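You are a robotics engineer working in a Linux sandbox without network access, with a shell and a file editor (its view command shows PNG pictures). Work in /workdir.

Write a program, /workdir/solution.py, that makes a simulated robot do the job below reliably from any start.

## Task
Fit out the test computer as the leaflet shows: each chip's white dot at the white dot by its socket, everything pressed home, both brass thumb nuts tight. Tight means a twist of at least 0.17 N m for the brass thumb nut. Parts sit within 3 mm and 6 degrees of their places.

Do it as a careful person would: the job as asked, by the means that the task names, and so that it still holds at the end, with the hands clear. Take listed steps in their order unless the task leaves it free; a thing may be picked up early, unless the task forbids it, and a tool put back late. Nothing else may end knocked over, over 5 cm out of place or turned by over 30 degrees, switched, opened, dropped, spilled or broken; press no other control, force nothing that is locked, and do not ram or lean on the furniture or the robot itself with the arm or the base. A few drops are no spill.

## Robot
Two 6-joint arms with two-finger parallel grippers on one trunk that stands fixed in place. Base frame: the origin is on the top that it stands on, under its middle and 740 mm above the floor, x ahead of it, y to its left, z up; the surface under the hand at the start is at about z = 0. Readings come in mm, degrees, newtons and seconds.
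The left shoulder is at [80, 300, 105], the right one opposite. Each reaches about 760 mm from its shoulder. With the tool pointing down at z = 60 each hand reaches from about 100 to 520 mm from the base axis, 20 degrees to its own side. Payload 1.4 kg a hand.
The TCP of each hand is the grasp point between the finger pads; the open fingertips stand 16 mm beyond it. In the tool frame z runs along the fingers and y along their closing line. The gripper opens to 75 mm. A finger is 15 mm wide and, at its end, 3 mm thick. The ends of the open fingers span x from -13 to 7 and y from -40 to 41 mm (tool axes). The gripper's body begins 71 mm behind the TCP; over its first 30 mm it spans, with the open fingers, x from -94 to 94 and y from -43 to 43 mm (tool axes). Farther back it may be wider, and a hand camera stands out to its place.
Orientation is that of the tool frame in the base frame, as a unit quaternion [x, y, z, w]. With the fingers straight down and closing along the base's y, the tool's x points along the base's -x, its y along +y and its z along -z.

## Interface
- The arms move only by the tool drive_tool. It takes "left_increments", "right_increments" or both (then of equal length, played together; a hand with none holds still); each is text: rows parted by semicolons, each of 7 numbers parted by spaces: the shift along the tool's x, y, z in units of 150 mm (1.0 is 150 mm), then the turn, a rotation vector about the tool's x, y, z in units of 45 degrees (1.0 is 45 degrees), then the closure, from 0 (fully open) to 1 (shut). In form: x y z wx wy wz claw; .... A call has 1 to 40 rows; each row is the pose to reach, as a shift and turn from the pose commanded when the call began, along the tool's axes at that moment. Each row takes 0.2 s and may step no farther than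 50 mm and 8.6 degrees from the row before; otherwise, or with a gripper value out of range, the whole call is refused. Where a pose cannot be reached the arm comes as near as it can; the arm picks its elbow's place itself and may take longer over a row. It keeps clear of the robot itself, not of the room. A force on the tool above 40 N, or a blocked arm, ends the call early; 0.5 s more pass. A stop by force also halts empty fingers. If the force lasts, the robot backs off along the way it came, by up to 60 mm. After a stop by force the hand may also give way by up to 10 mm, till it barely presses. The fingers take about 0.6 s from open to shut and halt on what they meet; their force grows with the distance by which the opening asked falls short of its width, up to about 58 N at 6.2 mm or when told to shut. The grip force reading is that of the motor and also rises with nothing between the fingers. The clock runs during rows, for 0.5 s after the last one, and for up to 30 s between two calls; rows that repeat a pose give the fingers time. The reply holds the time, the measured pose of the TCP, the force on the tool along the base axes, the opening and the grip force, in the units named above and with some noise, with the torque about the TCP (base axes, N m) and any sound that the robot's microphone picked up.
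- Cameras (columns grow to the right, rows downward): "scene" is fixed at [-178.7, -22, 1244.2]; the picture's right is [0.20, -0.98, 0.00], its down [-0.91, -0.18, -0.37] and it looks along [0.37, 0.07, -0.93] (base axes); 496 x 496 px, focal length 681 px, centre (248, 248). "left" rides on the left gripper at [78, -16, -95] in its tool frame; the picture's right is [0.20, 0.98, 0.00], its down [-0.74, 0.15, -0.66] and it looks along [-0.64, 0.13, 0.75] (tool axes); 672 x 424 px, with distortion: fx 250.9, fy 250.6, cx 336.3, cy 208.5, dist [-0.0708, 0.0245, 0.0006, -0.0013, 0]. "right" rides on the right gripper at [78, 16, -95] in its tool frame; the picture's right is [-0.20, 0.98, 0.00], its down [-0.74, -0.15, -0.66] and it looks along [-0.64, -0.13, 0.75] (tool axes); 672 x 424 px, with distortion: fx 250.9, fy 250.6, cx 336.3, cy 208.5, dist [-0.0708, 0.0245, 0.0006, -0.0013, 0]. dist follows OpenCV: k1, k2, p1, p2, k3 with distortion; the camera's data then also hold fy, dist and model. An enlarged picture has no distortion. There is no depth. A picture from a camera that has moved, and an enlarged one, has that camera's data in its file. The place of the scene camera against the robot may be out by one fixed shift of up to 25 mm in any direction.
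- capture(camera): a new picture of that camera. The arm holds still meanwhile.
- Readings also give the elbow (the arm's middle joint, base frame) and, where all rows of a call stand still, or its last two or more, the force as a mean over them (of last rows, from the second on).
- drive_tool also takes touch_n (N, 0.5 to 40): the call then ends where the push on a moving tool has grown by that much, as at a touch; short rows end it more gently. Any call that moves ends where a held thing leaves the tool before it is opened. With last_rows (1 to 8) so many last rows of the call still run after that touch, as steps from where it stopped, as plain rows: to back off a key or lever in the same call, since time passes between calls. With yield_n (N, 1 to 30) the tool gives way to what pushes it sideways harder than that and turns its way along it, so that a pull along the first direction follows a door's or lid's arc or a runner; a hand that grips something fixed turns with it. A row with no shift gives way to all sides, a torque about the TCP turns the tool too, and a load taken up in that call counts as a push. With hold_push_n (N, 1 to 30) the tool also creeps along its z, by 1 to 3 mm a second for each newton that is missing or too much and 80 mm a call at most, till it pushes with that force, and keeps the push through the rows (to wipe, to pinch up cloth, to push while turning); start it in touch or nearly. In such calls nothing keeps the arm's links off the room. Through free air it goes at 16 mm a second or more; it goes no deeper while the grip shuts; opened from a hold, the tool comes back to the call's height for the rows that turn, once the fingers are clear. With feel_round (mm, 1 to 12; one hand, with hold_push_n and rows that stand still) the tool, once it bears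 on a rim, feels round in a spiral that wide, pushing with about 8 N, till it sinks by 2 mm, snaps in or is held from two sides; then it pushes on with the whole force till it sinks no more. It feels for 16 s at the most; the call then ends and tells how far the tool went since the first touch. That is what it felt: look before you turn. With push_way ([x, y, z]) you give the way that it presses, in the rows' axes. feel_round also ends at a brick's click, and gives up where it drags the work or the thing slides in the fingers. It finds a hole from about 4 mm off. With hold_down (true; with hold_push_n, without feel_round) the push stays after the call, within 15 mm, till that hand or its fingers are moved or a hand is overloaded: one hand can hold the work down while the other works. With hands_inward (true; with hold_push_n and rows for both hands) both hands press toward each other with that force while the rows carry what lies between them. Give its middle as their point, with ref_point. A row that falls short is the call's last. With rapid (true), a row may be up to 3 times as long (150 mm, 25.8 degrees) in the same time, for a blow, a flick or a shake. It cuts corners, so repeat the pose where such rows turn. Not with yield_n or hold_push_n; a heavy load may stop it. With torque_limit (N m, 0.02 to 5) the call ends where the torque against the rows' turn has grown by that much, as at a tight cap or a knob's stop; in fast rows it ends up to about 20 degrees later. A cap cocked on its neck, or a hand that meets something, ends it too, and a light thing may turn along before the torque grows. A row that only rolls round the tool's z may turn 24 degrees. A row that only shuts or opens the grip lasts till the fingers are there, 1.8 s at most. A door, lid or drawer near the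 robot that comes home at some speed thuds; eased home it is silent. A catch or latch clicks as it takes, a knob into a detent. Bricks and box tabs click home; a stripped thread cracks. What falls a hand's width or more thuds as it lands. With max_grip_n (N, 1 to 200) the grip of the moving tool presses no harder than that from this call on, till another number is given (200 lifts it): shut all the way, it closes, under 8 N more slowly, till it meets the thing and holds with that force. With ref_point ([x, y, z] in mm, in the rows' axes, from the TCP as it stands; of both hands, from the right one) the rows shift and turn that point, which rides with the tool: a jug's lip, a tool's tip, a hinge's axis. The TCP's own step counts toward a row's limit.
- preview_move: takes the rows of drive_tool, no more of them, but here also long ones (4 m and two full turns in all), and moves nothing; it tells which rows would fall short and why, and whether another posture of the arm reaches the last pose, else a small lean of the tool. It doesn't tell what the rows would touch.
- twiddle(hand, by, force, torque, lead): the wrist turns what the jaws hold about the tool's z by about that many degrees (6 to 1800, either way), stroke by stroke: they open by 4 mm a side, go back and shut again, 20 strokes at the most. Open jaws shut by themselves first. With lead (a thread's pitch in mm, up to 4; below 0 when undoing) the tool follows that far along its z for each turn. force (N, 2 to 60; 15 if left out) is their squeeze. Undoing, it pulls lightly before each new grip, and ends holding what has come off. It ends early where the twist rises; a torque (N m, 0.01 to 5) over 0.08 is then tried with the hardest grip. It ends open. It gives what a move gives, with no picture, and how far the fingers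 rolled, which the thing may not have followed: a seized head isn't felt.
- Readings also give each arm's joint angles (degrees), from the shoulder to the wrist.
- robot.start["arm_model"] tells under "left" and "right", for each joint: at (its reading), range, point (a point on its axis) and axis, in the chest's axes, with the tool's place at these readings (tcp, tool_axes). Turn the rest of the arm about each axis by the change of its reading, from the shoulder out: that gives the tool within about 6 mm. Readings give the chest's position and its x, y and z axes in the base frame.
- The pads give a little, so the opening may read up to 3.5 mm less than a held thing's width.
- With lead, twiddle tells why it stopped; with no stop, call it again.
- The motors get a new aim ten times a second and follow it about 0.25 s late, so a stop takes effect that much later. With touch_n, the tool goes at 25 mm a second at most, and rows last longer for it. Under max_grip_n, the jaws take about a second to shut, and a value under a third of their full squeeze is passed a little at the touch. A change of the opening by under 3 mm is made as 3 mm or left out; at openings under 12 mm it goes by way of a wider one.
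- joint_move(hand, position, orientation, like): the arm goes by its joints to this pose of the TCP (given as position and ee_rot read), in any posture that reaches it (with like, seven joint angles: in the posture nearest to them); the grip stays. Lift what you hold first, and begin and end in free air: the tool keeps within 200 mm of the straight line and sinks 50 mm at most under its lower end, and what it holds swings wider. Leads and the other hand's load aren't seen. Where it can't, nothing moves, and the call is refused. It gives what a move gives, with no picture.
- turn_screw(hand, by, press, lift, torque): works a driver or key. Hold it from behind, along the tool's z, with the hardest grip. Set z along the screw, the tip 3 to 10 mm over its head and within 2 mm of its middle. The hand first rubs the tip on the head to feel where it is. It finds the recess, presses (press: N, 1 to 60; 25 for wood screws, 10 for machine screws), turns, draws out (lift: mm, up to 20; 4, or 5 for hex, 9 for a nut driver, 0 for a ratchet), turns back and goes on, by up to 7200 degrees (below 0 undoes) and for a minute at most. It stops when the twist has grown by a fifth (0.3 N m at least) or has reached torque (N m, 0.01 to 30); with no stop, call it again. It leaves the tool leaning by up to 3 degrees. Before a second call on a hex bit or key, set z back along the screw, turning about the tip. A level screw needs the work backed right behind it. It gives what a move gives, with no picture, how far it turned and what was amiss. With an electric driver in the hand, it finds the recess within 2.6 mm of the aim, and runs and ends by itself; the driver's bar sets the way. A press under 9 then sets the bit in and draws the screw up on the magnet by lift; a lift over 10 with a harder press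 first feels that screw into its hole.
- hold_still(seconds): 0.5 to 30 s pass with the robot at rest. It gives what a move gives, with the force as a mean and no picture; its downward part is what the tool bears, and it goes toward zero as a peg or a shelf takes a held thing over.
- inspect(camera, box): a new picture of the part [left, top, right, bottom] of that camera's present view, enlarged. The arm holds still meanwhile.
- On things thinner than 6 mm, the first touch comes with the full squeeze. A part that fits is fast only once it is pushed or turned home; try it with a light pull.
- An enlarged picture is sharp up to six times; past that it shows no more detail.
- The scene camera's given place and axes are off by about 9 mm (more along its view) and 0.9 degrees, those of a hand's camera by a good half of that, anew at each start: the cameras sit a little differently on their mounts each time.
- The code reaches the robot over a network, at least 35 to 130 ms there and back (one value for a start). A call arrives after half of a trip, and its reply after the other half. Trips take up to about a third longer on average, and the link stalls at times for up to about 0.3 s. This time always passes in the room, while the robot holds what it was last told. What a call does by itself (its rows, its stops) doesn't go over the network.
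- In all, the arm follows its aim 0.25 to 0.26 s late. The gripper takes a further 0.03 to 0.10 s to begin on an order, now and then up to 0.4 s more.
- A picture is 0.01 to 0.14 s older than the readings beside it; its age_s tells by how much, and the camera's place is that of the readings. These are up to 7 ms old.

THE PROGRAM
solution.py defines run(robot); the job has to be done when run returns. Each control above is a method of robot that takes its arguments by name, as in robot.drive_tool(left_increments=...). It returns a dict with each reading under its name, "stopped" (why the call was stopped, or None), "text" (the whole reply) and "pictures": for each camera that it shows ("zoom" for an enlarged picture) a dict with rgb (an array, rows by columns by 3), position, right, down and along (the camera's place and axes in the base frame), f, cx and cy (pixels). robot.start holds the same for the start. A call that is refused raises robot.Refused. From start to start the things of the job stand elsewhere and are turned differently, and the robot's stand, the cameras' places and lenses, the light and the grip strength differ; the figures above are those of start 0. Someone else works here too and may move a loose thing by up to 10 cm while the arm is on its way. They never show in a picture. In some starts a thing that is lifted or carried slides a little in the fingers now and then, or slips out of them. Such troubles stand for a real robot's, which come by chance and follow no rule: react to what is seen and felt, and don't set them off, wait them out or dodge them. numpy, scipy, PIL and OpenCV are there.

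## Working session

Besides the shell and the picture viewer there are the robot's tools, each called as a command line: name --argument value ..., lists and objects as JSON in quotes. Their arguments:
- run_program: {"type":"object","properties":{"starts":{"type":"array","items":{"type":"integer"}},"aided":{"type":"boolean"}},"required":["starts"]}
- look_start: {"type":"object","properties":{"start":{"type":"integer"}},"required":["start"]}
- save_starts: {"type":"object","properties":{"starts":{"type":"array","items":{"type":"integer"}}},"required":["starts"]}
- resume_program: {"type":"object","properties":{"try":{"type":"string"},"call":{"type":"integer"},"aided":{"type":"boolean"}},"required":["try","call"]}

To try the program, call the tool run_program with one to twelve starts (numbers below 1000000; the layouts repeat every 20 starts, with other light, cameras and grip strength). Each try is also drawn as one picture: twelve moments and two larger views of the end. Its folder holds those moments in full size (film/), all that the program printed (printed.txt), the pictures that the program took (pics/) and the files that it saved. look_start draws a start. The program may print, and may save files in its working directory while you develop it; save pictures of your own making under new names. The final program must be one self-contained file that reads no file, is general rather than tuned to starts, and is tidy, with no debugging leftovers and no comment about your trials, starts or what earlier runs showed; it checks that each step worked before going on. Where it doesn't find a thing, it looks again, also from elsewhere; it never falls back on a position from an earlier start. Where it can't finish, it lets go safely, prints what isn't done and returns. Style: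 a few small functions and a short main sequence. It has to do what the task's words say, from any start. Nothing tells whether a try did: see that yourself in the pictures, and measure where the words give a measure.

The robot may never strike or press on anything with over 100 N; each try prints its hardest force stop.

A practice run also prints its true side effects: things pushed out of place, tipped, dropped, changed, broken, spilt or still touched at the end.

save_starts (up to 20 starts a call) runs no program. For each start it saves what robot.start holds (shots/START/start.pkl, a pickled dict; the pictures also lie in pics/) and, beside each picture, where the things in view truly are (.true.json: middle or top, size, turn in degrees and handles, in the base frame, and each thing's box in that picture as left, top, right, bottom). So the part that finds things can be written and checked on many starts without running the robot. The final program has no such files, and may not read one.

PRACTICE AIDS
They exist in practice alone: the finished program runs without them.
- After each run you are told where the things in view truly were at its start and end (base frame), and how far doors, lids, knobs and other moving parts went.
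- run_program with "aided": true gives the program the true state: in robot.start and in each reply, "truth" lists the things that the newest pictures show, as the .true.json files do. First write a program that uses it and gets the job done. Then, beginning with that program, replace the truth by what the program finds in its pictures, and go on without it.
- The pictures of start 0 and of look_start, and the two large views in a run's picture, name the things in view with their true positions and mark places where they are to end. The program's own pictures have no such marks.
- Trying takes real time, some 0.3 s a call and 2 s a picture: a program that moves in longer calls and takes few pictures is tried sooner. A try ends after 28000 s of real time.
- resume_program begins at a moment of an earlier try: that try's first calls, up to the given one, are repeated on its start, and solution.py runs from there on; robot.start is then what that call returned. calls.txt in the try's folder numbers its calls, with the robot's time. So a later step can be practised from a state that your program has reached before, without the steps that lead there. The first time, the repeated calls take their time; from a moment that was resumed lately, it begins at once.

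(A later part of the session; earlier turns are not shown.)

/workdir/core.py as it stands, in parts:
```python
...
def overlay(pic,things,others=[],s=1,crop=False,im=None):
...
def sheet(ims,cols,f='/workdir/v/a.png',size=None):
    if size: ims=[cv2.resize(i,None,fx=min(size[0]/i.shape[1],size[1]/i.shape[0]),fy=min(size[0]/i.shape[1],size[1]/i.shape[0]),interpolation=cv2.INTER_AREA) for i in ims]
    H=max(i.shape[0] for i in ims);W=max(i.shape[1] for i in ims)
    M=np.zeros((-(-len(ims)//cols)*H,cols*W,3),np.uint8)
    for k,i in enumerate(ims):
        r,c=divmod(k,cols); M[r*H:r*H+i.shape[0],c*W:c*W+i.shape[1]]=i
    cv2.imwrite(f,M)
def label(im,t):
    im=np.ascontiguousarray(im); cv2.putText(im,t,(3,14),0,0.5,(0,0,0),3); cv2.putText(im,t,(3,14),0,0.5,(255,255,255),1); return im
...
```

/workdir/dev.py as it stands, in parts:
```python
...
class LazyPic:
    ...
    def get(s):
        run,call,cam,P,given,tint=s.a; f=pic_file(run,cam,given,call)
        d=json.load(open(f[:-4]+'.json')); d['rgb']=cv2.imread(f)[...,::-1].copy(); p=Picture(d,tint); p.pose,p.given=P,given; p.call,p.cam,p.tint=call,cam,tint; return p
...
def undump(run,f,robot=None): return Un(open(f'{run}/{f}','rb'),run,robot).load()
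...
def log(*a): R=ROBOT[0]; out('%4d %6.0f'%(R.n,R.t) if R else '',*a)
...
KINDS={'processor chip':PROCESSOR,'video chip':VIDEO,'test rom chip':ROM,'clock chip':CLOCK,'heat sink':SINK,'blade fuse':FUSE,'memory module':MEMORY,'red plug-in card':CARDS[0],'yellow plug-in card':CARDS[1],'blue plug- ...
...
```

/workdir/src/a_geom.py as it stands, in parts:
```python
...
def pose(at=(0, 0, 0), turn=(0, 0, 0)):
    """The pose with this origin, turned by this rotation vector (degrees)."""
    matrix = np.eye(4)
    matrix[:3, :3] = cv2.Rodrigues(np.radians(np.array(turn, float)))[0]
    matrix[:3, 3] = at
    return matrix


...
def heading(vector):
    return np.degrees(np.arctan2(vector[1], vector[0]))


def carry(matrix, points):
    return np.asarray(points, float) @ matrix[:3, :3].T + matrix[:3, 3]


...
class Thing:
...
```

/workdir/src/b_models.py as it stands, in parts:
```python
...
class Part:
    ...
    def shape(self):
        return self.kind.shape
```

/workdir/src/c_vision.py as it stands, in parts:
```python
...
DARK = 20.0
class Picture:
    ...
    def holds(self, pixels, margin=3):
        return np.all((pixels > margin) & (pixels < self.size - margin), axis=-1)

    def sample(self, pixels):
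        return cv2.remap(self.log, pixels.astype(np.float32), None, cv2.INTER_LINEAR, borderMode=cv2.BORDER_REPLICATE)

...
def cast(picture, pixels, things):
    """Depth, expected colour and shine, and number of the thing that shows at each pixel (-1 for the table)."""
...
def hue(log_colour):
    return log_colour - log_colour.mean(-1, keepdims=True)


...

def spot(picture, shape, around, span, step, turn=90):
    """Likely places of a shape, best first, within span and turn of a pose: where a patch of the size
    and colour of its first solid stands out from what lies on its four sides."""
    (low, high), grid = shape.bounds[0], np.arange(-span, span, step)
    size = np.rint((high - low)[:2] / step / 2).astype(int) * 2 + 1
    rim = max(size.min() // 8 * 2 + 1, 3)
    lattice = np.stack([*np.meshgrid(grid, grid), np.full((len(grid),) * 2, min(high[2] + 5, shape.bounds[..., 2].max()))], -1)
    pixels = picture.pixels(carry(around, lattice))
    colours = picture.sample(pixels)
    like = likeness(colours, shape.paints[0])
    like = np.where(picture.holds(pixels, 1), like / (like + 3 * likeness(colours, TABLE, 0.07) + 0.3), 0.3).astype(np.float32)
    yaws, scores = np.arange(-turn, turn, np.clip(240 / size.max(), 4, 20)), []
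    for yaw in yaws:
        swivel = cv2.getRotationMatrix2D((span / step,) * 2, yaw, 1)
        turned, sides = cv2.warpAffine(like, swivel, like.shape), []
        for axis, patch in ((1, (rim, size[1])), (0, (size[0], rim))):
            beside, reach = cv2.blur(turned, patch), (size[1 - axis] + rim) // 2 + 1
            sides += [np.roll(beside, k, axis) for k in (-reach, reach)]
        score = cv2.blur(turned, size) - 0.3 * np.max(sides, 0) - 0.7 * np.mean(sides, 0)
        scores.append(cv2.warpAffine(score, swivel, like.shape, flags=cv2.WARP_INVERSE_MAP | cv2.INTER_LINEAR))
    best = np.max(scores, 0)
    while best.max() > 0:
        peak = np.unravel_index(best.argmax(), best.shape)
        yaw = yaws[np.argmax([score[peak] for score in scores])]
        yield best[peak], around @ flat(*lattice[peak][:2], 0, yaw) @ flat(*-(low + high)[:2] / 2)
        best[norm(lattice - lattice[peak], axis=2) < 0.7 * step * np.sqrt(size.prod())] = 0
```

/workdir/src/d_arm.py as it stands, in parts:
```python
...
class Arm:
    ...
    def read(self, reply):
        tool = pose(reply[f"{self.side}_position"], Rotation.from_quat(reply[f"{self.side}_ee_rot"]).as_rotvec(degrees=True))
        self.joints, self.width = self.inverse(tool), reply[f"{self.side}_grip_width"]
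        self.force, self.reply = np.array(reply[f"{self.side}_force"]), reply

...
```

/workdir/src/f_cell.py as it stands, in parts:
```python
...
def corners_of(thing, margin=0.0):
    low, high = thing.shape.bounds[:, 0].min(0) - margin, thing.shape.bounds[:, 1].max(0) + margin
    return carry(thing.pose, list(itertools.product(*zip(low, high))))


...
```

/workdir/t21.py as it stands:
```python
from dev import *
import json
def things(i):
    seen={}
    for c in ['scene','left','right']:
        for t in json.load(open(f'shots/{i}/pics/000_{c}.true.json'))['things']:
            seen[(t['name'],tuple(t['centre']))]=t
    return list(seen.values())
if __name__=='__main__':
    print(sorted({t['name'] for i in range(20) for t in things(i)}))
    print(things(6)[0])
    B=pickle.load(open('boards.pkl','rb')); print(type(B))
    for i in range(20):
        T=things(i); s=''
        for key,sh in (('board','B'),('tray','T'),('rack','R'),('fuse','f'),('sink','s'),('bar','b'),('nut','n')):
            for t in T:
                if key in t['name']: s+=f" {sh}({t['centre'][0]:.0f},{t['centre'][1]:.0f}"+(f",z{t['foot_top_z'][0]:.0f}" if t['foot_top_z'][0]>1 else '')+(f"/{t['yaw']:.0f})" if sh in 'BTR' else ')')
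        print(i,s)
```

run_program --starts '[0,2,5,7,8,10,11,15]' --aided true

```text
start 0: the program ran to its end; ended at 107 s after 52 calls; force stops 0; side effects: none; picture: runs/039_start0/film.png
truly, at the start (base frame, mm): card clamp bar middle [471.0, 128.0, 4.0], turned -160.0 degrees; processor chip middle [260.0, 240.0, 16.0], turned -68.0 degrees; video chip middle [328.0, 312.0, 16.0], turned 112.0 degrees; test rom chip middle [232.0, 308.0, 16.0], turned 112.0 degrees; test rom chip middle [276.0, 319.0, 16.0], turned -68.0 degrees; clock chip middle [338.0, 227.0, 9.0], turned 161.0 degrees; heat sink middle [466.0, 234.0, 6.0], turned -108.0 degrees; blade fuse middle [135.0, 266.0, 3.0], turned -176.0 degrees; blade fuse middle [367.0, 178.0, 3.0], turned -164.0 degrees; memory module middle [184.0, -258.0, 20.0], turned -79.0 degrees; memory module middle [211.0, -252.0, 20.0], turned -79.0 degrees; memory module middle [239.0, -247.0, 20.0], turned -79.0 degrees; memory module middle [266.0, -242.0, 20.0], turned -79.0 degrees; blue plug-in card middle [335.0, -229.0, 41.0], turned -79.0 degrees; yellow plug-in card middle [368.0, -222.0, 41.0], turned -79.0 degrees; red plug-in card middle [301.0, -235.0, 41.0], turned -79.0 degrees
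truly, at the end (base frame, mm): card clamp bar middle [471.0, 128.0, 4.0], turned -160.0 degrees; processor chip middle [260.0, 240.0, 16.0], turned -68.0 degrees; video chip middle [328.0, 312.0, 16.0], turned 112.0 degrees; test rom chip middle [232.0, 308.0, 16.0], turned 112.0 degrees; test rom chip middle [276.0, 319.0, 16.0], turned -68.0 degrees; clock chip middle [338.0, 227.0, 9.0], turned 161.0 degrees; heat sink middle [466.0, 234.0, 6.0], turned -108.0 degrees; blade fuse middle [135.0, 266.0, 3.0], turned -176.0 degrees; blade fuse middle [367.0, 178.0, 3.0], turned -164.0 degrees; memory module middle [184.0, -258.0, 20.0], turned -79.0 degrees; memory module middle [211.0, -252.0, 20.0], turned -79.0 degrees; memory module middle [239.0, -247.0, 20.0], turned -79.0 degrees; memory module middle [266.0, -242.0, 20.0], turned -79.0 degrees; blue plug-in card middle [335.0, -229.0, 41.0], turned -79.0 degrees; yellow plug-in card middle [368.0, -222.0, 41.0], turned -79.0 degrees; red plug-in card middle [301.0, -235.0, 41.0], turned -79.0 degrees
[]
calls 52 robot s 96 real 166 (in calls 68) cpu 38

start 2: the program ran to its end; ended at 189 s after 85 calls; force stops 0; side effects: none; picture: runs/039_start2/film.png
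truly, at the start (base frame, mm): card clamp bar middle [479.0, 227.0, 4.0], turned -16.0 degrees; processor chip middle [255.0, 386.0, 16.0], turned -83.0 degrees; video chip middle [340.0, 438.0, 16.0], turned 97.0 degrees; test rom chip middle [246.0, 459.0, 16.0], turned 97.0 degrees; test rom chip middle [292.0, 458.0, 16.0], turned -83.0 degrees; clock chip middle [300.0, 390.0, 18.0], turned -83.0 degrees; heat sink middle [81.0, 447.0, 6.0], turned 29.0 degrees; blade fuse middle [146.0, 128.0, 3.0], turned 146.0 degrees; blade fuse middle [358.0, 357.0, 3.0], turned 45.0 degrees; memory module middle [158.0, -41.0, 20.0], turned -96.0 degrees; memory module middle [186.0, -44.0, 20.0], turned -96.0 degrees; memory module middle [214.0, -47.0, 20.0], turned -96.0 degrees; memory module middle [242.0, -50.0, 20.0], turned -96.0 degrees; blue plug-in card middle [311.0, -57.0, 41.0], turned -96.0 degrees; yellow plug-in card middle [345.0, -61.0, 41.0], turned -96.0 degrees; red plug-in card middle [277.0, -54.0, 41.0], turned -96.0 degrees
truly, at the end (base frame, mm): card clamp bar middle [479.0, 227.0, 4.0], turned -16.0 degrees; processor chip middle [255.0, 386.0, 16.0], turned -83.0 degrees; video chip middle [340.0, 438.0, 16.0], turned 97.0 degrees; test rom chip middle [246.0, 459.0, 16.0], turned 97.0 degrees; test rom chip middle [292.0, 458.0, 16.0], turned -83.0 degrees; clock chip middle [300.0, 390.0, 18.0], turned -83.0 degrees; heat sink middle [81.0, 447.0, 6.0], turned 29.0 degrees; blade fuse middle [146.0, 128.0, 3.0], turned 146.0 degrees; blade fuse middle [358.0, 357.0, 3.0], turned 45.0 degrees; memory module middle [158.0, -41.0, 20.0], turned -96.0 degrees; memory module middle [186.0, -44.0, 20.0], turned -96.0 degrees; memory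 module middle [214.0, -47.0, 20.0], turned -96.0 degrees; memory module middle [242.0, -50.0, 20.0], turned -96.0 degrees; blue plug-in card middle [311.0, -57.0, 41.0], turned -96.0 degrees; yellow plug-in card middle [345.0, -61.0, 41.0], turned -96.0 degrees; red plug-in card middle [277.0, -54.0, 41.0], turned -96.0 degrees
['red card']
calls 85 robot s 189 real 210 (in calls 99) cpu 46

start 5: the program ran to its end; ended at 107 s after 52 calls; force stops 0; side effects: none; picture: runs/039_start5/film.png
truly, at the start (base frame, mm): card clamp bar middle [464.0, 65.0, 4.0], turned -12.0 degrees; processor chip middle [233.0, 273.0, 16.0], turned -97.0 degrees; video chip middle [328.0, 302.0, 16.0], turned 83.0 degrees; test rom chip middle [243.0, 346.0, 16.0], turned 83.0 degrees; test rom chip middle [287.0, 334.0, 16.0], turned -97.0 degrees; clock chip middle [278.0, 266.0, 18.0], turned -97.0 degrees; heat sink middle [487.0, 285.0, 6.0], turned -128.0 degrees; blade fuse middle [489.0, 213.0, 3.0], turned 84.0 degrees; blade fuse middle [86.0, 84.0, 3.0], turned 151.0 degrees; memory module middle [269.0, -258.0, 20.0], turned -74.0 degrees; memory module middle [295.0, -251.0, 20.0], turned -74.0 degrees; memory module middle [322.0, -243.0, 20.0], turned -74.0 degrees; memory module middle [349.0, -235.0, 20.0], turned -74.0 degrees; blue plug-in card middle [416.0, -216.0, 41.0], turned -74.0 degrees; yellow plug-in card middle [449.0, -206.0, 41.0], turned -74.0 degrees; red plug-in card middle [384.0, -225.0, 41.0], turned -74.0 degrees
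truly, at the end (base frame, mm): card clamp bar middle [464.0, 65.0, 4.0], turned -12.0 degrees; processor chip middle [233.0, 273.0, 16.0], turned -97.0 degrees; video chip middle [328.0, 302.0, 16.0], turned 83.0 degrees; test rom chip middle [243.0, 346.0, 16.0], turned 83.0 degrees; test rom chip middle [287.0, 334.0, 16.0], turned -97.0 degrees; clock chip middle [278.0, 266.0, 18.0], turned -97.0 degrees; heat sink middle [487.0, 285.0, 6.0], turned -128.0 degrees; blade fuse middle [489.0, 213.0, 3.0], turned 84.0 degrees; blade fuse middle [86.0, 84.0, 3.0], turned 151.0 degrees; memory module middle [269.0, -258.0, 20.0], turned -74.0 degrees; memory module middle [295.0, -251.0, 20.0], turned -74.0 degrees; memory module middle [322.0, -243.0, 20.0], turned -74.0 degrees; memory module middle [349.0, -235.0, 20.0], turned -74.0 degrees; blue plug-in card middle [416.0, -216.0, 41.0], turned -74.0 degrees; yellow plug-in card middle [449.0, -206.0, 41.0], turned -74.0 degrees; red plug-in card middle [384.0, -225.0, 41.0], turned -74.0 degrees
[]
calls 52 robot s 107 real 148 (in calls 59) cpu 33

start 7: the program ran to its end; ended at 104 s after 54 calls; force stops 0; side effects: none; picture: runs/039_start7/film.png
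truly, at the start (base frame, mm): card clamp bar middle [471.0, 41.0, 4.0], turned -23.0 degrees; processor chip middle [243.0, 260.0, 16.0], turned -87.0 degrees; video chip middle [331.0, 305.0, 16.0], turned 93.0 degrees; test rom chip middle [240.0, 334.0, 16.0], turned 93.0 degrees; test rom chip middle [285.0, 329.0, 16.0], turned -87.0 degrees; clock chip middle [312.0, 244.0, 19.0], turned 154.0 degrees; heat sink middle [475.0, 259.0, 6.0], turned 94.0 degrees; blade fuse middle [180.0, 313.0, 3.0], turned -113.0 degrees; blade fuse middle [92.0, 89.0, 3.0], turned 68.0 degrees; memory module middle [202.0, -192.0, 20.0], turned -98.0 degrees; memory module middle [230.0, -195.0, 20.0], turned -98.0 degrees; memory module middle [257.0, -199.0, 20.0], turned -98.0 degrees; memory module middle [285.0, -203.0, 20.0], turned -98.0 degrees; blue plug-in card middle [354.0, -212.0, 41.0], turned -98.0 degrees; yellow plug-in card middle [388.0, -217.0, 41.0], turned -98.0 degrees; red plug-in card middle [321.0, -208.0, 41.0], turned -98.0 degrees
truly, at the end (base frame, mm): card clamp bar middle [471.0, 41.0, 4.0], turned -23.0 degrees; processor chip middle [243.0, 260.0, 16.0], turned -87.0 degrees; video chip middle [331.0, 305.0, 16.0], turned 93.0 degrees; test rom chip middle [240.0, 334.0, 16.0], turned 93.0 degrees; clock chip middle [312.0, 244.0, 19.0], turned 154.0 degrees; heat sink middle [475.0, 259.0, 6.0], turned 94.0 degrees; blade fuse middle [180.0, 313.0, 3.0], turned -113.0 degrees; blade fuse middle [92.0, 89.0, 3.0], turned 68.0 degrees; memory module middle [202.0, -192.0, 20.0], turned -98.0 degrees; memory module middle [230.0, -195.0, 20.0], turned -98.0 degrees; memory module middle [257.0, -199.0, 20.0], turned -98.0 degrees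; memory module middle [285.0, -203.0, 20.0], turned -98.0 degrees; blue plug-in card middle [354.0, -212.0, 41.0], turned -98.0 degrees; yellow plug-in card middle [388.0, -217.0, 41.0], turned -98.0 degrees; red plug-in card middle [321.0, -208.0, 41.0], turned -98.0 degrees; brass thumb nut middle [490.0, -53.0, 7.0], turned -93.0 degrees
[]
calls 54 robot s 104 real 155 (in calls 59) cpu 36

start 8: the program ran to its end; ended at 128 s after 64 calls; force stops 0; side effects: none; picture: runs/039_start8/film.png
truly, at the start (base frame, mm): card clamp bar middle [472.0, 277.0, 4.0], turned 11.0 degrees; processor chip middle [240.0, 422.0, 16.0], turned -90.0 degrees; video chip middle [330.0, 463.0, 16.0], turned 90.0 degrees; test rom chip middle [240.0, 496.0, 16.0], turned 90.0 degrees; test rom chip middle [285.0, 489.0, 16.0], turned -90.0 degrees; clock chip middle [305.0, 407.0, 12.0], turned 106.0 degrees; heat sink middle [463.0, 471.0, 6.0], turned -91.0 degrees; blade fuse middle [328.0, 574.0, 3.0], turned -137.0 degrees; blade fuse middle [273.0, 568.0, 3.0], turned 95.0 degrees; memory module middle [218.0, -53.0, 20.0], turned -76.0 degrees; memory module middle [245.0, -46.0, 20.0], turned -76.0 degrees; memory module middle [272.0, -40.0, 20.0], turned -76.0 degrees; memory module middle [300.0, -33.0, 20.0], turned -76.0 degrees; blue plug-in card middle [367.0, -17.0, 41.0], turned -76.0 degrees; yellow plug-in card middle [400.0, -9.0, 41.0], turned -76.0 degrees; red plug-in card middle [334.0, -25.0, 41.0], turned -76.0 degrees
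truly, at the end (base frame, mm): card clamp bar middle [472.0, 277.0, 4.0], turned 11.0 degrees; processor chip middle [240.0, 422.0, 16.0], turned -90.0 degrees; video chip middle [330.0, 463.0, 16.0], turned 90.0 degrees; test rom chip middle [240.0, 496.0, 16.0], turned 90.0 degrees; test rom chip middle [285.0, 489.0, 16.0], turned -90.0 degrees; clock chip middle [305.0, 407.0, 12.0], turned 106.0 degrees; heat sink middle [463.0, 471.0, 6.0], turned -91.0 degrees; blade fuse middle [328.0, 574.0, 3.0], turned -137.0 degrees; blade fuse middle [273.0, 568.0, 3.0], turned 95.0 degrees; memory module middle [218.0, -53.0, 20.0], turned -76.0 degrees; memory module middle [245.0, -46.0, 20.0], turned -76.0 degrees; memory module middle [272.0, -40.0, 20.0], turned -76.0 degrees; memory module middle [300.0, -33.0, 20.0], turned -76.0 degrees; blue plug-in card middle [367.0, -17.0, 41.0], turned -76.0 degrees; yellow plug-in card middle [400.0, -9.0, 41.0], turned -76.0 degrees; red plug-in card middle [334.0, -25.0, 41.0], turned -76.0 degrees
[]
calls 64 robot s 128 real 181 (in calls 78) cpu 40

start 10: the program ran to its end; ended at 182 s after 81 calls; force stops 0; side effects: none; picture: runs/039_start10/film.png
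truly, at the start (base frame, mm): card clamp bar middle [467.0, 375.0, 4.0], turned 6.0 degrees; processor chip middle [123.0, 545.0, 16.0], turned -96.0 degrees; video chip middle [217.0, 575.0, 16.0], turned 84.0 degrees; test rom chip middle [131.0, 618.0, 16.0], turned 84.0 degrees; test rom chip middle [175.0, 606.0, 16.0], turned -96.0 degrees; clock chip middle [168.0, 539.0, 18.0], turned -96.0 degrees; heat sink middle [132.0, 379.0, 6.0], turned 172.0 degrees; blade fuse middle [134.0, 691.0, 3.0], turned -45.0 degrees; blade fuse middle [227.0, 492.0, 4.0], turned -166.0 degrees; memory module middle [181.0, 64.0, 20.0], turned -86.0 degrees; memory module middle [209.0, 66.0, 20.0], turned -86.0 degrees; memory module middle [237.0, 68.0, 20.0], turned -86.0 degrees; memory module middle [265.0, 71.0, 20.0], turned -86.0 degrees; blue plug-in card middle [334.0, 76.0, 41.0], turned -86.0 degrees; yellow plug-in card middle [368.0, 78.0, 41.0], turned -86.0 degrees; red plug-in card middle [301.0, 73.0, 41.0], turned -86.0 degrees
truly, at the end (base frame, mm): card clamp bar middle [467.0, 375.0, 4.0], turned 6.0 degrees; processor chip middle [123.0, 545.0, 16.0], turned -96.0 degrees; video chip middle [217.0, 575.0, 16.0], turned 84.0 degrees; test rom chip middle [131.0, 618.0, 16.0], turned 84.0 degrees; test rom chip middle [175.0, 606.0, 16.0], turned -96.0 degrees; clock chip middle [168.0, 539.0, 18.0], turned -96.0 degrees; heat sink middle [132.0, 379.0, 6.0], turned 172.0 degrees; blade fuse middle [134.0, 691.0, 3.0], turned -45.0 degrees; blade fuse middle [227.0, 492.0, 4.0], turned -166.0 degrees; memory module middle [181.0, 64.0, 20.0], turned -86.0 degrees; memory module middle [209.0, 66.0, 20.0], turned -86.0 degrees; memory module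 middle [237.0, 68.0, 20.0], turned -86.0 degrees; memory module middle [265.0, 71.0, 20.0], turned -86.0 degrees; blue plug-in card middle [334.0, 76.0, 41.0], turned -86.0 degrees; yellow plug-in card middle [368.0, 78.0, 41.0], turned -86.0 degrees; red plug-in card middle [301.0, 73.0, 41.0], turned -86.0 degrees
['ROM']
calls 81 robot s 182 real 200 (in calls 89) cpu 48

start 11: the program ran to its end; ended at 147 s after 67 calls; force stops 0; side effects: none; picture: runs/039_start11/film.png
truly, at the start (base frame, mm): card clamp bar middle [83.0, 100.0, 4.0], turned 127.0 degrees; processor chip middle [172.0, 376.0, 16.0], turned -83.0 degrees; video chip middle [257.0, 427.0, 16.0], turned 97.0 degrees; test rom chip middle [164.0, 449.0, 16.0], turned 97.0 degrees; test rom chip middle [209.0, 448.0, 16.0], turned -83.0 degrees; clock chip middle [217.0, 380.0, 18.0], turned -83.0 degrees; heat sink middle [413.0, 299.0, 6.0], turned -165.0 degrees; blade fuse middle [-23.0, 412.0, 3.0], turned -52.0 degrees; blade fuse middle [126.0, 233.0, 3.0], turned 89.0 degrees; memory module middle [167.0, -54.0, 20.0], turned -108.0 degrees; memory module middle [194.0, -63.0, 20.0], turned -108.0 degrees; memory module middle [221.0, -71.0, 20.0], turned -108.0 degrees; memory module middle [247.0, -80.0, 20.0], turned -108.0 degrees; blue plug-in card middle [314.0, -101.0, 41.0], turned -108.0 degrees; yellow plug-in card middle [346.0, -111.0, 41.0], turned -108.0 degrees; red plug-in card middle [281.0, -91.0, 41.0], turned -108.0 degrees
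truly, at the end (base frame, mm): card clamp bar middle [83.0, 100.0, 4.0], turned 127.0 degrees; processor chip middle [172.0, 376.0, 16.0], turned -83.0 degrees; video chip middle [257.0, 427.0, 16.0], turned 97.0 degrees; test rom chip middle [164.0, 449.0, 16.0], turned 97.0 degrees; test rom chip middle [209.0, 448.0, 16.0], turned -83.0 degrees; heat sink middle [413.0, 299.0, 6.0], turned -165.0 degrees; blade fuse middle [-23.0, 412.0, 3.0], turned -52.0 degrees; blade fuse middle [126.0, 233.0, 3.0], turned 89.0 degrees; memory module middle [167.0, -54.0, 20.0], turned -108.0 degrees; memory module middle [194.0, -63.0, 20.0], turned -108.0 degrees; memory module middle [221.0, -71.0, 20.0], turned -108.0 degrees; memory module middle [247.0, -80.0, 20.0], turned -108.0 degrees; blue plug-in card middle [314.0, -101.0, 41.0], turned -108.0 degrees; yellow plug-in card middle [346.0, -111.0, 41.0], turned -108.0 degrees; red plug-in card middle [281.0, -91.0, 41.0], turned -108.0 degrees; brass thumb nut middle [403.0, 111.0, 7.0], turned -23.0 degrees
[]
calls 67 robot s 146 real 178 (in calls 77) cpu 44

start 15: the program ran to its end; ended at 148 s after 70 calls; force stops 0; side effects: none; picture: runs/039_start15/film.png
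truly, at the start (base frame, mm): card clamp bar middle [151.0, 489.0, 4.0], turned -139.0 degrees; processor chip middle [245.0, 593.0, 16.0], turned -106.0 degrees; video chip middle [343.0, 607.0, 16.0], turned 74.0 degrees; test rom chip middle [265.0, 664.0, 16.0], turned 74.0 degrees; test rom chip middle [307.0, 645.0, 16.0], turned -106.0 degrees; clock chip middle [288.0, 580.0, 18.0], turned -106.0 degrees; heat sink middle [137.0, 336.0, 6.0], turned 92.0 degrees; blade fuse middle [474.0, 453.0, 3.0], turned 146.0 degrees; blade fuse middle [415.0, 595.0, 9.0], turned 28.0 degrees; memory module middle [108.0, 87.0, 20.0], turned -95.0 degrees; memory module middle [136.0, 85.0, 20.0], turned -95.0 degrees; memory module middle [163.0, 82.0, 20.0], turned -95.0 degrees; memory module middle [191.0, 80.0, 20.0], turned -95.0 degrees; blue plug-in card middle [261.0, 74.0, 41.0], turned -95.0 degrees; yellow plug-in card middle [295.0, 71.0, 41.0], turned -95.0 degrees; red plug-in card middle [227.0, 77.0, 41.0], turned -95.0 degrees
truly, at the end (base frame, mm): card clamp bar middle [151.0, 489.0, 4.0], turned -139.0 degrees; processor chip middle [245.0, 593.0, 16.0], turned -106.0 degrees; video chip middle [343.0, 607.0, 16.0], turned 74.0 degrees; test rom chip middle [265.0, 664.0, 16.0], turned 74.0 degrees; test rom chip middle [307.0, 645.0, 16.0], turned -106.0 degrees; clock chip middle [288.0, 580.0, 18.0], turned -106.0 degrees; blade fuse middle [474.0, 453.0, 3.0], turned 146.0 degrees; blade fuse middle [415.0, 595.0, 9.0], turned 28.0 degrees; memory module middle [108.0, 87.0, 20.0], turned -95.0 degrees; memory module middle [136.0, 85.0, 20.0], turned -95.0 degrees; memory module middle [163.0, 82.0, 20.0], turned -95.0 degrees;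 memory module middle [191.0, 80.0, 20.0], turned -95.0 degrees; blue plug-in card middle [261.0, 74.0, 41.0], turned -95.0 degrees; yellow plug-in card middle [295.0, 71.0, 41.0], turned -95.0 degrees; red plug-in card middle [227.0, 77.0, 41.0], turned -95.0 degrees; brass thumb nut middle [414.0, 161.0, 7.0], turned 139.0 degrees
[]
calls 70 robot s 147 real 179 (in calls 84) cpu 39
```

```bash
cd /workdir; cat > chk.py <<'E'
"""compare the surveyed parts with the truth"""
from dev import *
from t21 import things
import sys
NAMES={v:k for k,v in KINDS.items()}; NAMES[LYING_FUSE]='blade fuse'
def compare(cell,s):
    T=things(s%20); rows=[]
    for p in cell.parts:
        c=corners_of(p).mean(0); L=[t for t in T if t['name']==NAMES[p.kind]]
        if L:
            t=min(L,key=lambda t:norm(np.array(t['centre'])-c))
            if p.kind is not NUT or norm(t['centre']-c)<30: rows.append((p,c,t))
    A=np.array([c[0]+1j*c[1] for _,c,_ in rows]); B=np.array([t['centre'][0]+1j*t['centre'][1] for _,_,t in rows]); ok=abs(A-B)<25
    a,b=A[ok]-A[ok].mean(),B[ok]-B[ok].mean(); r=np.sum(b*a.conj()); r/=abs(r); E=(A-A[ok].mean())*r+B[ok].mean()-B
    o=''
    for (p,c,t),e in zip(rows,E):
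        dy=(heading(p.pose[:,0])+np.degrees(np.angle(r))-t['yaw']-{LYING_FUSE:90,BAR:90}.get(p.kind,0)); per={NUT:1,SINK:180,BAR:180}.get(p.kind,360); dy=(dy+per/2)%per-per/2
        tilt=np.degrees(np.arccos(min(p.pose[2,2],1))); tt=abs(t['tilt']-90) if p.kind is LYING_FUSE else t['tilt']
        if abs(e)>3 or abs(c[2]-t['centre'][2])>1.5 or abs(dy)>4 or abs(tilt-tt)>5: o+=f" | {p.kind.name} xy {abs(e):.0f} z {c[2]-t['centre'][2]:.1f} yaw {dy:.0f} tilt {tilt:.0f}/{tt}"
    return o
if __name__=='__main__':
  for run in sorted(glob.glob(f'runs/{sys.argv[1]}_start*')):
    f=sorted(glob.glob(run+'/cell_*.pkl'),key=lambda f:int(f.split('_')[-1][:-4]))[1]
    cell=undump(run,os.path.basename(f)); s=int(run.split('start')[1]); L=open(run+'/log.txt').read()
    print(s,os.path.basename(f),'views',L.count('LOOKOUT left'),L.count('LOOKOUT right'),compare(cell,s))
E
python chk.py 039
```

```text
0 cell_52.pkl views 4 0  | memory module xy 4 z 0.2 yaw -0 tilt 2/2 | yellow card xy 4 z 1.1 yaw -0 tilt 2/1 | blue card xy 4 z 1.1 yaw 0 tilt 0/1 | memory module xy 4 z 0.1 yaw -0 tilt 2/2 | red card xy 4 z 1.1 yaw 0 tilt 1/1 | memory module xy 4 z 0.2 yaw -0 tilt 2/2 | memory module xy 4 z 0.3 yaw -0 tilt 1/2 | ROM xy 3 z -0.8 yaw 1 tilt 0/0 | video chip xy 3 z -0.7 yaw 1 tilt 0/0 | clamp bar xy 4 z 0.2 yaw -0 tilt 0/0 | heat sink xy 3 z 0.2 yaw 0 tilt 0/0 | fuse xy 3 z -0.7 yaw 1 tilt 0/0
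10 cell_81.pkl views 16 0  | clamp bar xy 3 z -0.1 yaw -0 tilt 0/0 | heat sink xy 4 z 0.2 yaw -1 tilt 0/0 | processor xy 101 z -0.0 yaw 179 tilt 0/0 | video chip xy 89 z 0.6 yaw -0 tilt 0/0 | ROM xy 4 z 0.3 yaw -1 tilt 0/0 | fuse xy 5 z -0.7 yaw 179 tilt 0/0
11 cell_67.pkl views 9 0  | fuse xy 3 z -0.5 yaw -1 tilt 0/0 | memory module xy 9 z -0.3 yaw -0 tilt 2/2 | memory module xy 19 z -0.5 yaw -0 tilt 2/2 | memory module xy 18 z -0.8 yaw -0 tilt 2/2 | clamp bar xy 8 z -0.1 yaw -1 tilt 0/0 | memory module xy 18 z -1.0 yaw -0 tilt 2/2 | blue card xy 10 z -0.7 yaw -0 tilt 1/1 | yellow card xy 10 z -1.0 yaw 0 tilt 1/1 | red card xy 10 z -0.5 yaw 0 tilt 1/1 | fuse xy 7 z -0.7 yaw 2 tilt 0/0
15 cell_70.pkl views 12 0  | fuse xy 2 z -2.2 yaw -0 tilt 4/0
2 cell_85.pkl views 16 0  | yellow card xy 68 z 1.6 yaw -1 tilt 1/1 | blue card xy 4 z 1.6 yaw -1 tilt 0/1 | clamp bar xy 8 z -0.1 yaw -1 tilt 0/0 | heat sink xy 6 z 0.5 yaw -0 tilt 0/0
5 cell_52.pkl views 5 0  | clamp bar xy 7 z -0.1 yaw 2 tilt 0/0 | fuse xy 5 z -0.7 yaw 2 tilt 0/0 | red card xy 10 z 1.1 yaw 1 tilt 1/1 | blue card xy 10 z 1.1 yaw 1 tilt 1/1 | yellow card xy 9 z 1.1 yaw 1 tilt 1/1 | memory module xy 18 z 0.3 yaw 1 tilt 2/2 | fuse xy 7 z -0.5 yaw -1 tilt 0/0 | memory module xy 18 z 0.3 yaw 1 tilt 2/2 | memory module xy 11 z 0.3 yaw 1 tilt 2/2 | memory module xy 18 z 0.3 yaw 1 tilt 2/2 | processor xy 104 z -0.8 yaw -179 tilt 0/0 | ROM xy 6 z -0.9 yaw 1 tilt 0/0 | clock chip xy 6 z -0.3 yaw 1 tilt 0/0 | ROM xy 6 z -0.8 yaw 1 tilt 0/0 | video chip xy 95 z -0.8 yaw -179 tilt 0/0 | heat sink xy 7 z 0.5 yaw 1 tilt 0/0
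7 cell_54.pkl views 5 0  | memory module xy 4 z -0.1 yaw -0 tilt 4/2 | memory module xy 4 z 0.1 yaw 0 tilt 2/2 | yellow card xy 3 z 1.2 yaw 0 tilt 1/1 | memory module xy 4 z 0.0 yaw 0 tilt 3/2 | memory module xy 3 z -0.2 yaw 0 tilt 4/2 | blue card xy 4 z 1.1 yaw -0 tilt 1/1 | processor xy 3 z -0.6 yaw -0 tilt 0/0 | video chip xy 3 z -0.7 yaw -1 tilt 0/0 | ROM xy 3 z -0.8 yaw -0 tilt 0/0 | clamp bar xy 3 z -0.1 yaw 0 tilt 0/0 | heat sink xy 6 z 0.2 yaw -0 tilt 0/0 | clock chip xy 6 z 1.6 yaw 1 tilt 2/0
8 cell_64.pkl views 7 0  | yellow card xy 12 z -0.5 yaw 1 tilt 1/1 | blue card xy 11 z -0.4 yaw 1 tilt 1/1 | memory module xy 12 z -1.0 yaw 1 tilt 1/2 | red card xy 12 z -0.4 yaw 1 tilt 1/1 | clamp bar xy 218 z -0.3 yaw -10 tilt 0/0 | memory module xy 17 z -0.9 yaw 1 tilt 3/2 | memory module xy 16 z -1.0 yaw 1 tilt 2/2 | processor xy 104 z -0.1 yaw -179 tilt 0/0 | ROM xy 4 z 0.0 yaw 2 tilt 0/0 | ROM xy 3 z 0.1 yaw 1 tilt 0/0 | video chip xy 94 z -0.0 yaw -179 tilt 0/0 | fuse xy 4 z -0.4 yaw 2 tilt 0/0 | clock chip xy 3 z 8.8 yaw 1 tilt 2/0 | memory module xy 17 z -1.0 yaw 1 tilt 2/2
```

```bash
cd /workdir; python - <<'E'
s=open('src/c_vision.py').read()
s=s.replace('''def spot(picture''','''def colour_match(picture, part, others):
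    """From 0 to 1: how well the colour of a part's body is met, labels aside."""
    low, high = part.shape.bounds[0]
    pixels = picture.pixels(carry(part.pose, low + (high - low) * np.random.default_rng(0).uniform(0.15, 0.85, (150, 3))))
    _, paint, seen = cast(picture, pixels, [part] + others)
    shown = (seen == 0) & picture.holds(pixels) & np.isfinite(paint[:, 0])
    if shown.sum() < 20:
        return 0.0
    difference = picture.sample(pixels[None, shown])[0] - np.log(paint[shown, :3] + DARK)
    return np.exp(-0.5 * (np.percentile(norm(hue(difference), axis=1), 40) / 0.2) ** 2)


def spot(picture''')
open('src/c_vision.py','w').write(s)
E
cat > t27.py <<'E'
from dev import *
K={k.shape:k for k in (*CHIPS,*CARDS,MEMORY,BAR,SINK,NUT,LYING_FUSE)}
NOM={PROCESSOR:[(33.4,-71)],VIDEO:[(-7.7,19)],ROM:[(-40.5,-71),(-33.6,-26)],CLOCK:[(34.4,-26)],CARDS[0]:[(0,25)],CARDS[2]:[(0,59)],CARDS[1]:[(0,93)],MEMORY:[(0,-95+28*k) for k in range(4)]}
from collections import defaultdict
R=defaultdict(list)
for run in sorted(glob.glob('runs/039_start*')):
    F=undump(run,'fits.pkl'); pics={}
    for i,d in enumerate(F):
        if d['by'] not in('find_stock',) or d['score']<.6 or d['count']<40: continue
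        k=K[d['things'][0].shape]; P=d['motion']@d['things'][0].pose
        p=d['pic'].get(); H=[t for t in d['others'] if t.shape is (TRAY if k in CHIPS else RACK)][0]
        loc=inv(H.pose)@P; good=min(norm(loc[:2,3]-q) for q in NOM[k])<4
        R[k.name,good].append((d['score'],colour_match(p,Thing(k.shape,P),d['others']),run[-2:]+'#%d'%i))
for key in sorted(R): print(key,' '.join('%d/%d'%(100*a,100*b) for a,b,_ in sorted(R[key],reverse=not key[1])[:22]))
E
python t27.py; grep -E "fit_holder|FOUND (mem|red|yel|blue)" runs/039_start11/log.txt | cut -c1-130 | head -20
```

```text
('ROM', np.False_) 84/87 67/36 66/32 63/11 61/92 61/0 60/18
('ROM', np.True_) 86/94 91/91 92/90 94/90 94/94 94/91 95/94 95/92 96/93 96/92 97/94 97/92 97/91 97/92 97/94 98/94 98/93 98/93 98/93 99/92 99/92 99/93
('blue card', np.True_) 67/67 67/4 69/6 70/25 78/35 80/47 81/77 89/58 92/73 94/81 95/86
('clock chip', np.False_) 63/0
('clock chip', np.True_) 62/76 62/35 64/60 68/47 87/61 89/75 95/65 96/36 99/45
('memory module', np.True_) 62/39 64/35 64/69 66/42 67/40 71/97 71/10 71/22 75/0 75/41 75/96 75/54 76/72 76/63 76/0 77/97 78/9 78/56 78/97 79/25 79/17 80/95
('processor', np.False_) 99/61 99/71 99/59 96/59 94/75 94/96 90/65 89/97 88/96 88/96 87/52 87/52 87/95 86/97 85/96 83/95 82/97 81/96 81/97 81/59 81/96 80/95
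('processor', np.True_) 61/97 68/96 94/97 94/97 96/94 97/96 98/95 98/95 99/98 99/96
('red card', np.False_) 99/0 78/1 64/1
('red card', np.True_) 61/11 65/67 72/84 73/62 74/64 81/93 82/80 85/67 88/87 93/1 95/85 97/88 98/94 98/80 99/88
('video chip', np.False_) 95/6 89/5 85/6 85/5 85/6 82/5 81/6 80/7 80/6 79/7 76/7 75/7 75/7 73/6 71/6 71/8 71/6 70/6 68/6 68/26 68/6 68/6
('video chip', np.True_) 62/49 65/45 77/53 85/49 88/49 90/37 91/44 93/48 94/44 96/53 98/50 99/44 99/41
('yellow card', np.False_) 99/1
('yellow card', np.True_) 73/65 75/28 80/53 82/83 84/18 85/85 87/88 90/72 95/90
  30     65    fit#17 fit_holder RACK 0.41 n=413 [13.6  6.8 -0.   0.   0.  -0.4] 3.5s
  31     65    fit#18 fit_holder TRAY 0.90 n=276 [ 2.5  5.5  0.1 -0.1 -0.2 -0.4] 0.3s
  44     87    fit#32 fit_holder TRAY 0.60 n=718 [ 1.8  5.   0.5  0.   0.5 -0.2] 8.3s
  49    104    fit#60 fit_holder RACK 0.89 n=499 [14.7 -6.8 -0.8  0.   0.5 -0.6] 0.2s
  50    104    fit#61 fit_holder RACK 0.91 n=632 [ 0.3 -0.4 -0.5  0.   0.1 -0.1] 0.2s
  50    104 FOUND memory module stock [ -0.21 -94.86   7.5    2.28   0.02   0.08]
  50    104 FOUND memory module stock [ -0.26 -66.94   7.5    2.41   0.01   0.05]
  50    104 FOUND memory module stock [ -0.25 -39.02   7.49   2.53   0.01   0.11]
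  55    116    fit#73 fit_holder RACK 0.94 n=256 [ 6.4 -3.8  1.  -0.2 -0.7 -0.2] 0.0s
  55    116 FOUND memory module stock [  0.42 -11.09   7.5    2.24  -0.     0.05]
  55    116 FOUND blue card stock [ 0.45 58.99  7.49  1.33  0.    0.33]
  55    116 FOUND yellow card stock [-0.12 92.83  7.48  1.69 -0.05  0.46]
  58    122    fit#81 fit_holder RACK 0.99 n=294 [ 4.   0.5 -0.1 -0.1 -0.1 -0.1] 0.1s
  58    122 FOUND red card stock [ 0.29 25.05  7.5   1.27 -0.01  0.58]
```

```bash
cd /workdir; for s in 8 10; do grep -B3 -E "FOUND (clamp|fuse|clock).*loose" runs/039_start$s/log.txt | sed -E 's/np.float64//g; s/([0-9]\.[0-9]{2})[0-9]+/\1/g; s/ +/ /g' | cut -c1-120; done; grep -h "score" runs/039_start*/log.txt | grep "\[" | sed -E 's/np.float64//g; s/([0-9]\.[0-9]{2})[0-9]+/\1/g; s/ +/ /g' | awk '{n=$4; for(i=5;i<=NF;i++) if($i ~ /^-?[0-9]/){print n, $i; break}}' | sort | awk '{a[$1]=a[$1]" "$2} END{for(k in a) print k a[k]}'
```

```text
 45 82 candidate 0.17 [250.61 450.14 3.9 ] -1
 46 82 fit#46 find_loose BAR 0.79 n=86 [10.7 0.2 0. 0. -0. -3.7] 1.3s
 46 82 score clamp bar 0.78 86 [(0.79)]
 46 82 FOUND clamp bar loose [345.76 451.87 -0.24 0.02 -0.01 -89.14]
--
 59 117 fit#73 find_loose LYING_FUSE 0.46 n=177 [ 1.8 1. -0. -0. -0. 4.8] 2.2s
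 59 117 fit#74 find_loose LYING_FUSE 0.24 n=173 [-1.4 0.2 -0. 0. 0. 4.9] 1.5s
 59 117 score fuse 0.80 130 [(0.81), (0.27), (0.46), (0.24)]
 59 117 FOUND fuse loose [ 292.43 577.16 -0.26 -0.11 -0.03 -176.25]
--
 60 117 fit#77 find_loose LYING_FUSE 0.47 n=177 [ 0.9 2.3 -0. 0.1 0. 3.1] 1.1s
 60 117 fit#78 find_loose LYING_FUSE 0.20 n=143 [ 0.4 -2.7 -0. 0. -0. 3.9] 1.1s
 60 117 score fuse 0.65 156 [(0.65), (0.17), (0.47), (0.2)]
 60 117 FOUND fuse loose [333.44 588.89 -0. -0.08 -0.03 -45.86]
--
 61 117 fit#79 find_loose CLOCK 0.58 n=174 [ 0.3 0.5 0.1 -1. 2.2 -2.5] 1.9s
 61 117 fit#80 find_loose CLOCK 0.91 n=173 [ 0.6 0.5 -0.5 -1.3 2.1 -2.2] 0.4s
 61 117 score clock chip 0.91 173 [(0.58), (0.91)]
 61 117 FOUND clock chip loose [312.75 414.41 14.49 1.09 2.58 106.58]
 30 70 candidate 0.40 [473.28 384.04 3.9 ] -1
 31 70 fit#18 find_loose BAR 0.92 n=639 [ 0.7 -0.2 0. -0.1 -0. -1.7] 0.6s
 31 70 score clamp bar 0.91 639 [(0.92)]
 31 70 FOUND clamp bar loose [475.28 381.56 0.02 -0.06 -0.12 -82.95]
--
 48 94 fit#65 find_loose LYING_FUSE 0.51 n=159 [-0.7 2.6 -5. 27.2 -2. 4.6] 1.3s
 48 94 fit#66 find_loose LYING_FUSE 0.26 n=178 [ 3.7 -2.2 -0. 16.5 -14.9 4.3] 1.8s
 48 94 score fuse 0.68 177 [(0.68), (0.41), (0.51), (0.26)]
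 48 94 FOUND fuse loose [229.83 505.9 4.47 18.01 7.82 -73.14]
--
 63 133 fit#94 find_loose LYING_FUSE 0.51 n=175 [0.5 2.1 0. 0.1 0.1 6.2] 0.4s
 63 133 fit#95 find_loose LYING_FUSE 0.20 n=169 [-0.9 -1. -0. 0. -0. 5.2] 0.3s
 63 133 score fuse 0.52 124 [(0.53), (0.21), (0.51), (0.2)]
 63 133 FOUND fuse loose [ 134.69 696.84 -0.25 -0.08 0.02 -134.36]
clock 0.86 0.90 0.91
heat 0.06 0.07 0.10 0.15 0.19 0.20 0.20 0.23 0.34 0.79 0.79 0.84 0.85 0.89 0.91 0.93 0.96
thumb 0.08 0.17 0.18 0.59 0.66 0.69 0.69 0.70 0.70 0.71 0.75 0.75 0.76 0.76 0.77 0.78 0.80 0.82 0.82 0.83 0.84
ROM 0.39
clamp 0.0 0.0 0.0 0.17 0.21 0.25 0.27 0.30 0.35 0.35 0.39 0.44 0.46 0.51 0.51 0.78 0.83 0.85 0.85 0.91 0.94 0.95 0.98
fuse 0.29 0.32 0.40 0.40 0.44 0.44 0.52 0.57 0.57 0.58 0.59 0.60 0.60 0.63 0.64 0.65 0.67 0.67 0.68 0.68 0.70 0.72 0.73 0.73 0.74 0.75 0.77 0.80 0.83 0.89
```

```bash
cd /workdir; cat >> dev.py <<'E'
def show2(items,cols=4,size=(500,316),crop=True):
    ims=[]
    for run,i in items:
        run=glob.glob(f'/workdir/runs/{run}')[0]; d=fits_of(run)[i]; p=d['pic'].get()
        im=overlay(p,[Thing(t.shape,d['motion']@t.pose) for t in d['things']],d['others'],2 if crop else 1,crop)
        k=min(size[0]/im.shape[1],size[1]/im.shape[0]); ims.append(label(cv2.resize(im,None,fx=k,fy=k,interpolation=cv2.INTER_AREA if k<1 else cv2.INTER_CUBIC),f"{run.split('start')[1]}#{i} {d['name']} {d['score']:.2f}"))
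    sheet(ims,cols)
@functools.cache
def fits_of(run): return undump(run,'fits.pkl')
E
python -c "
from dev import *
show2([('039_start8',46),('039_start8',75),('039_start8',77),('039_start8',80),('039_start10',63),('039_start10',92),('039_start10',94),('039_start8',71)])
"
```

```text
(no output)
```

View /workdir/v/a.png

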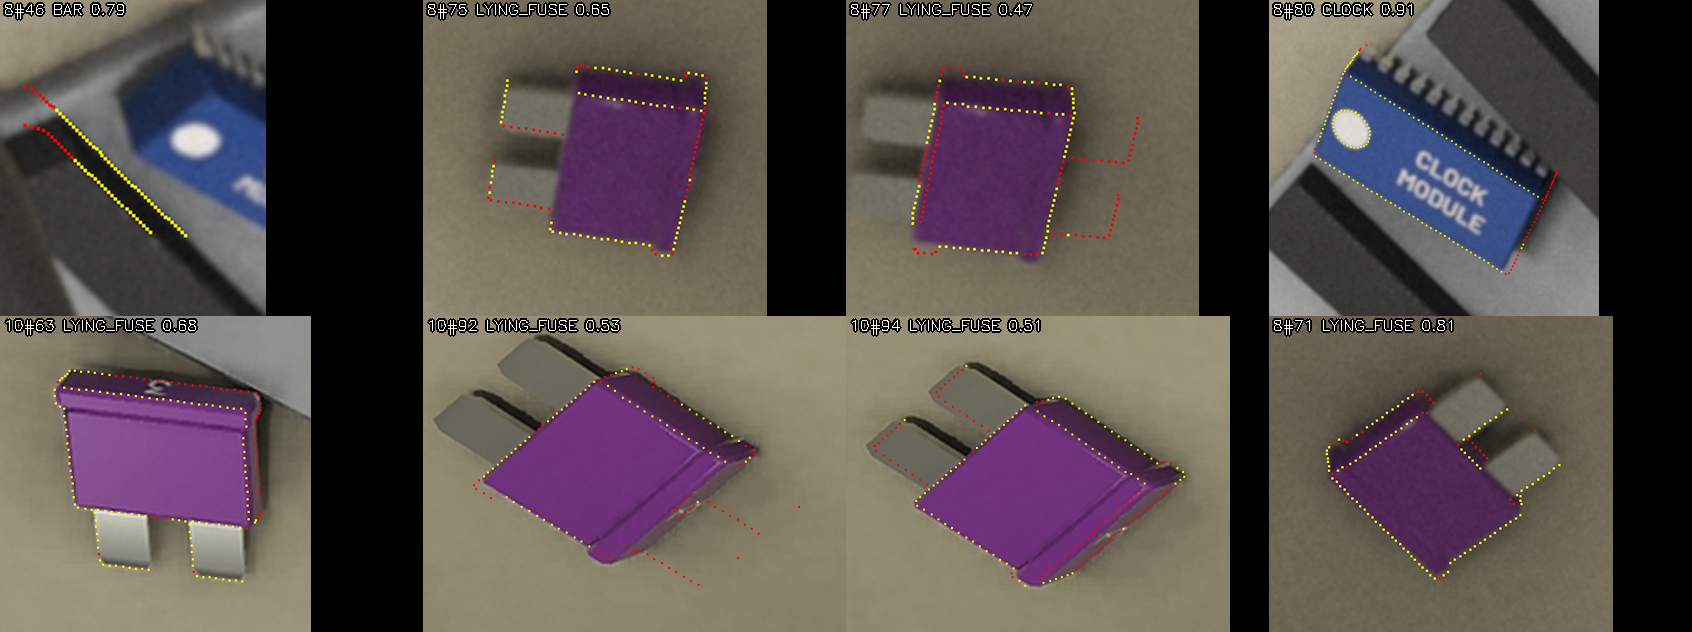

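```bash
cd /workdir; cat > t28.py <<'E'
from dev import *
K={k.shape:k for k in (*CHIPS,*CARDS,MEMORY,BAR,SINK,NUT,LYING_FUSE)}
NOM={PROCESSOR:[(33.4,-71)],VIDEO:[(-7.7,19)],ROM:[(-40.5,-71),(-33.6,-26)],CLOCK:[(34.4,-26)],CARDS[0]:[(0,25)],CARDS[2]:[(0,59)],CARDS[1]:[(0,93)],MEMORY:[(0,-95+28*k) for k in range(4)]}
from collections import defaultdict
R=defaultdict(list)
for run in sorted(glob.glob('runs/039_start*')):
    F=undump(run,'fits.pkl'); pics={}
    for i,d in enumerate(F):
        if d['by'] not in('find_stock',) or d['score']<.8 or d['count']<40: continue
        k=K[d['things'][0].shape]; P=d['motion']@d['things'][0].pose
        picture=d['pic'].get(); H=[t for t in d['others'] if t.shape is (TRAY if k in CHIPS else RACK)][0]
        loc=inv(H.pose)@P; good=min(norm(loc[:2,3]-q) for q in NOM[k])<4
        if not good: continue
        low,high=k.shape.bounds[0]
        pixels = picture.pixels(carry(P, low + (high - low) * np.random.default_rng(0).uniform((.1,.1,.7), (.9,.9,1), (150, 3))))
        _, paint, seen = cast(picture, pixels, [Thing(k.shape,P)] + d['others'])
        shown = (seen == 0) & picture.holds(pixels) & np.isfinite(paint[:, 0])
        if shown.sum()>20: c=np.median(np.exp(picture.sample(pixels[None,shown])[0])-DARK,axis=0); R[k.name].append(c)
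for key in sorted(R): print(key,' '.join('%d,%d,%d'%tuple(c) for c in R[key][:12]))
E
python t28.py
```

```text
ROM 93,90,88 96,92,93 105,100,99 105,100,101 105,101,102 98,94,93 90,86,86 99,94,95 104,100,99 100,96,95 104,101,100 106,103,103
blue card 55,68,92 38,46,66 52,62,83 48,60,84 35,45,67 63,70,88
clock chip 64,82,131 59,76,124 57,74,116 52,76,131 49,62,99
memory module 80,114,84 82,119,86 88,121,93 55,73,56 96,127,100 114,142,114 32,50,35 51,92,60 39,58,42 45,65,47 52,78,54 89,119,92
processor 37,37,35 61,60,57 44,44,43 42,42,41 72,71,69 40,39,37 49,48,47 67,65,62
red card 140,64,59 114,57,49 121,56,54 76,52,52 128,62,61 125,45,38 104,35,29 124,57,49 107,53,46 148,83,72
video chip 95,65,86 95,65,86 111,79,101 95,65,88 91,62,84 91,62,84 116,77,105 99,68,89 95,64,87 116,83,103
yellow card 129,105,53 86,70,30 60,49,24 111,91,48 112,92,40 92,76,27 116,97,53
```

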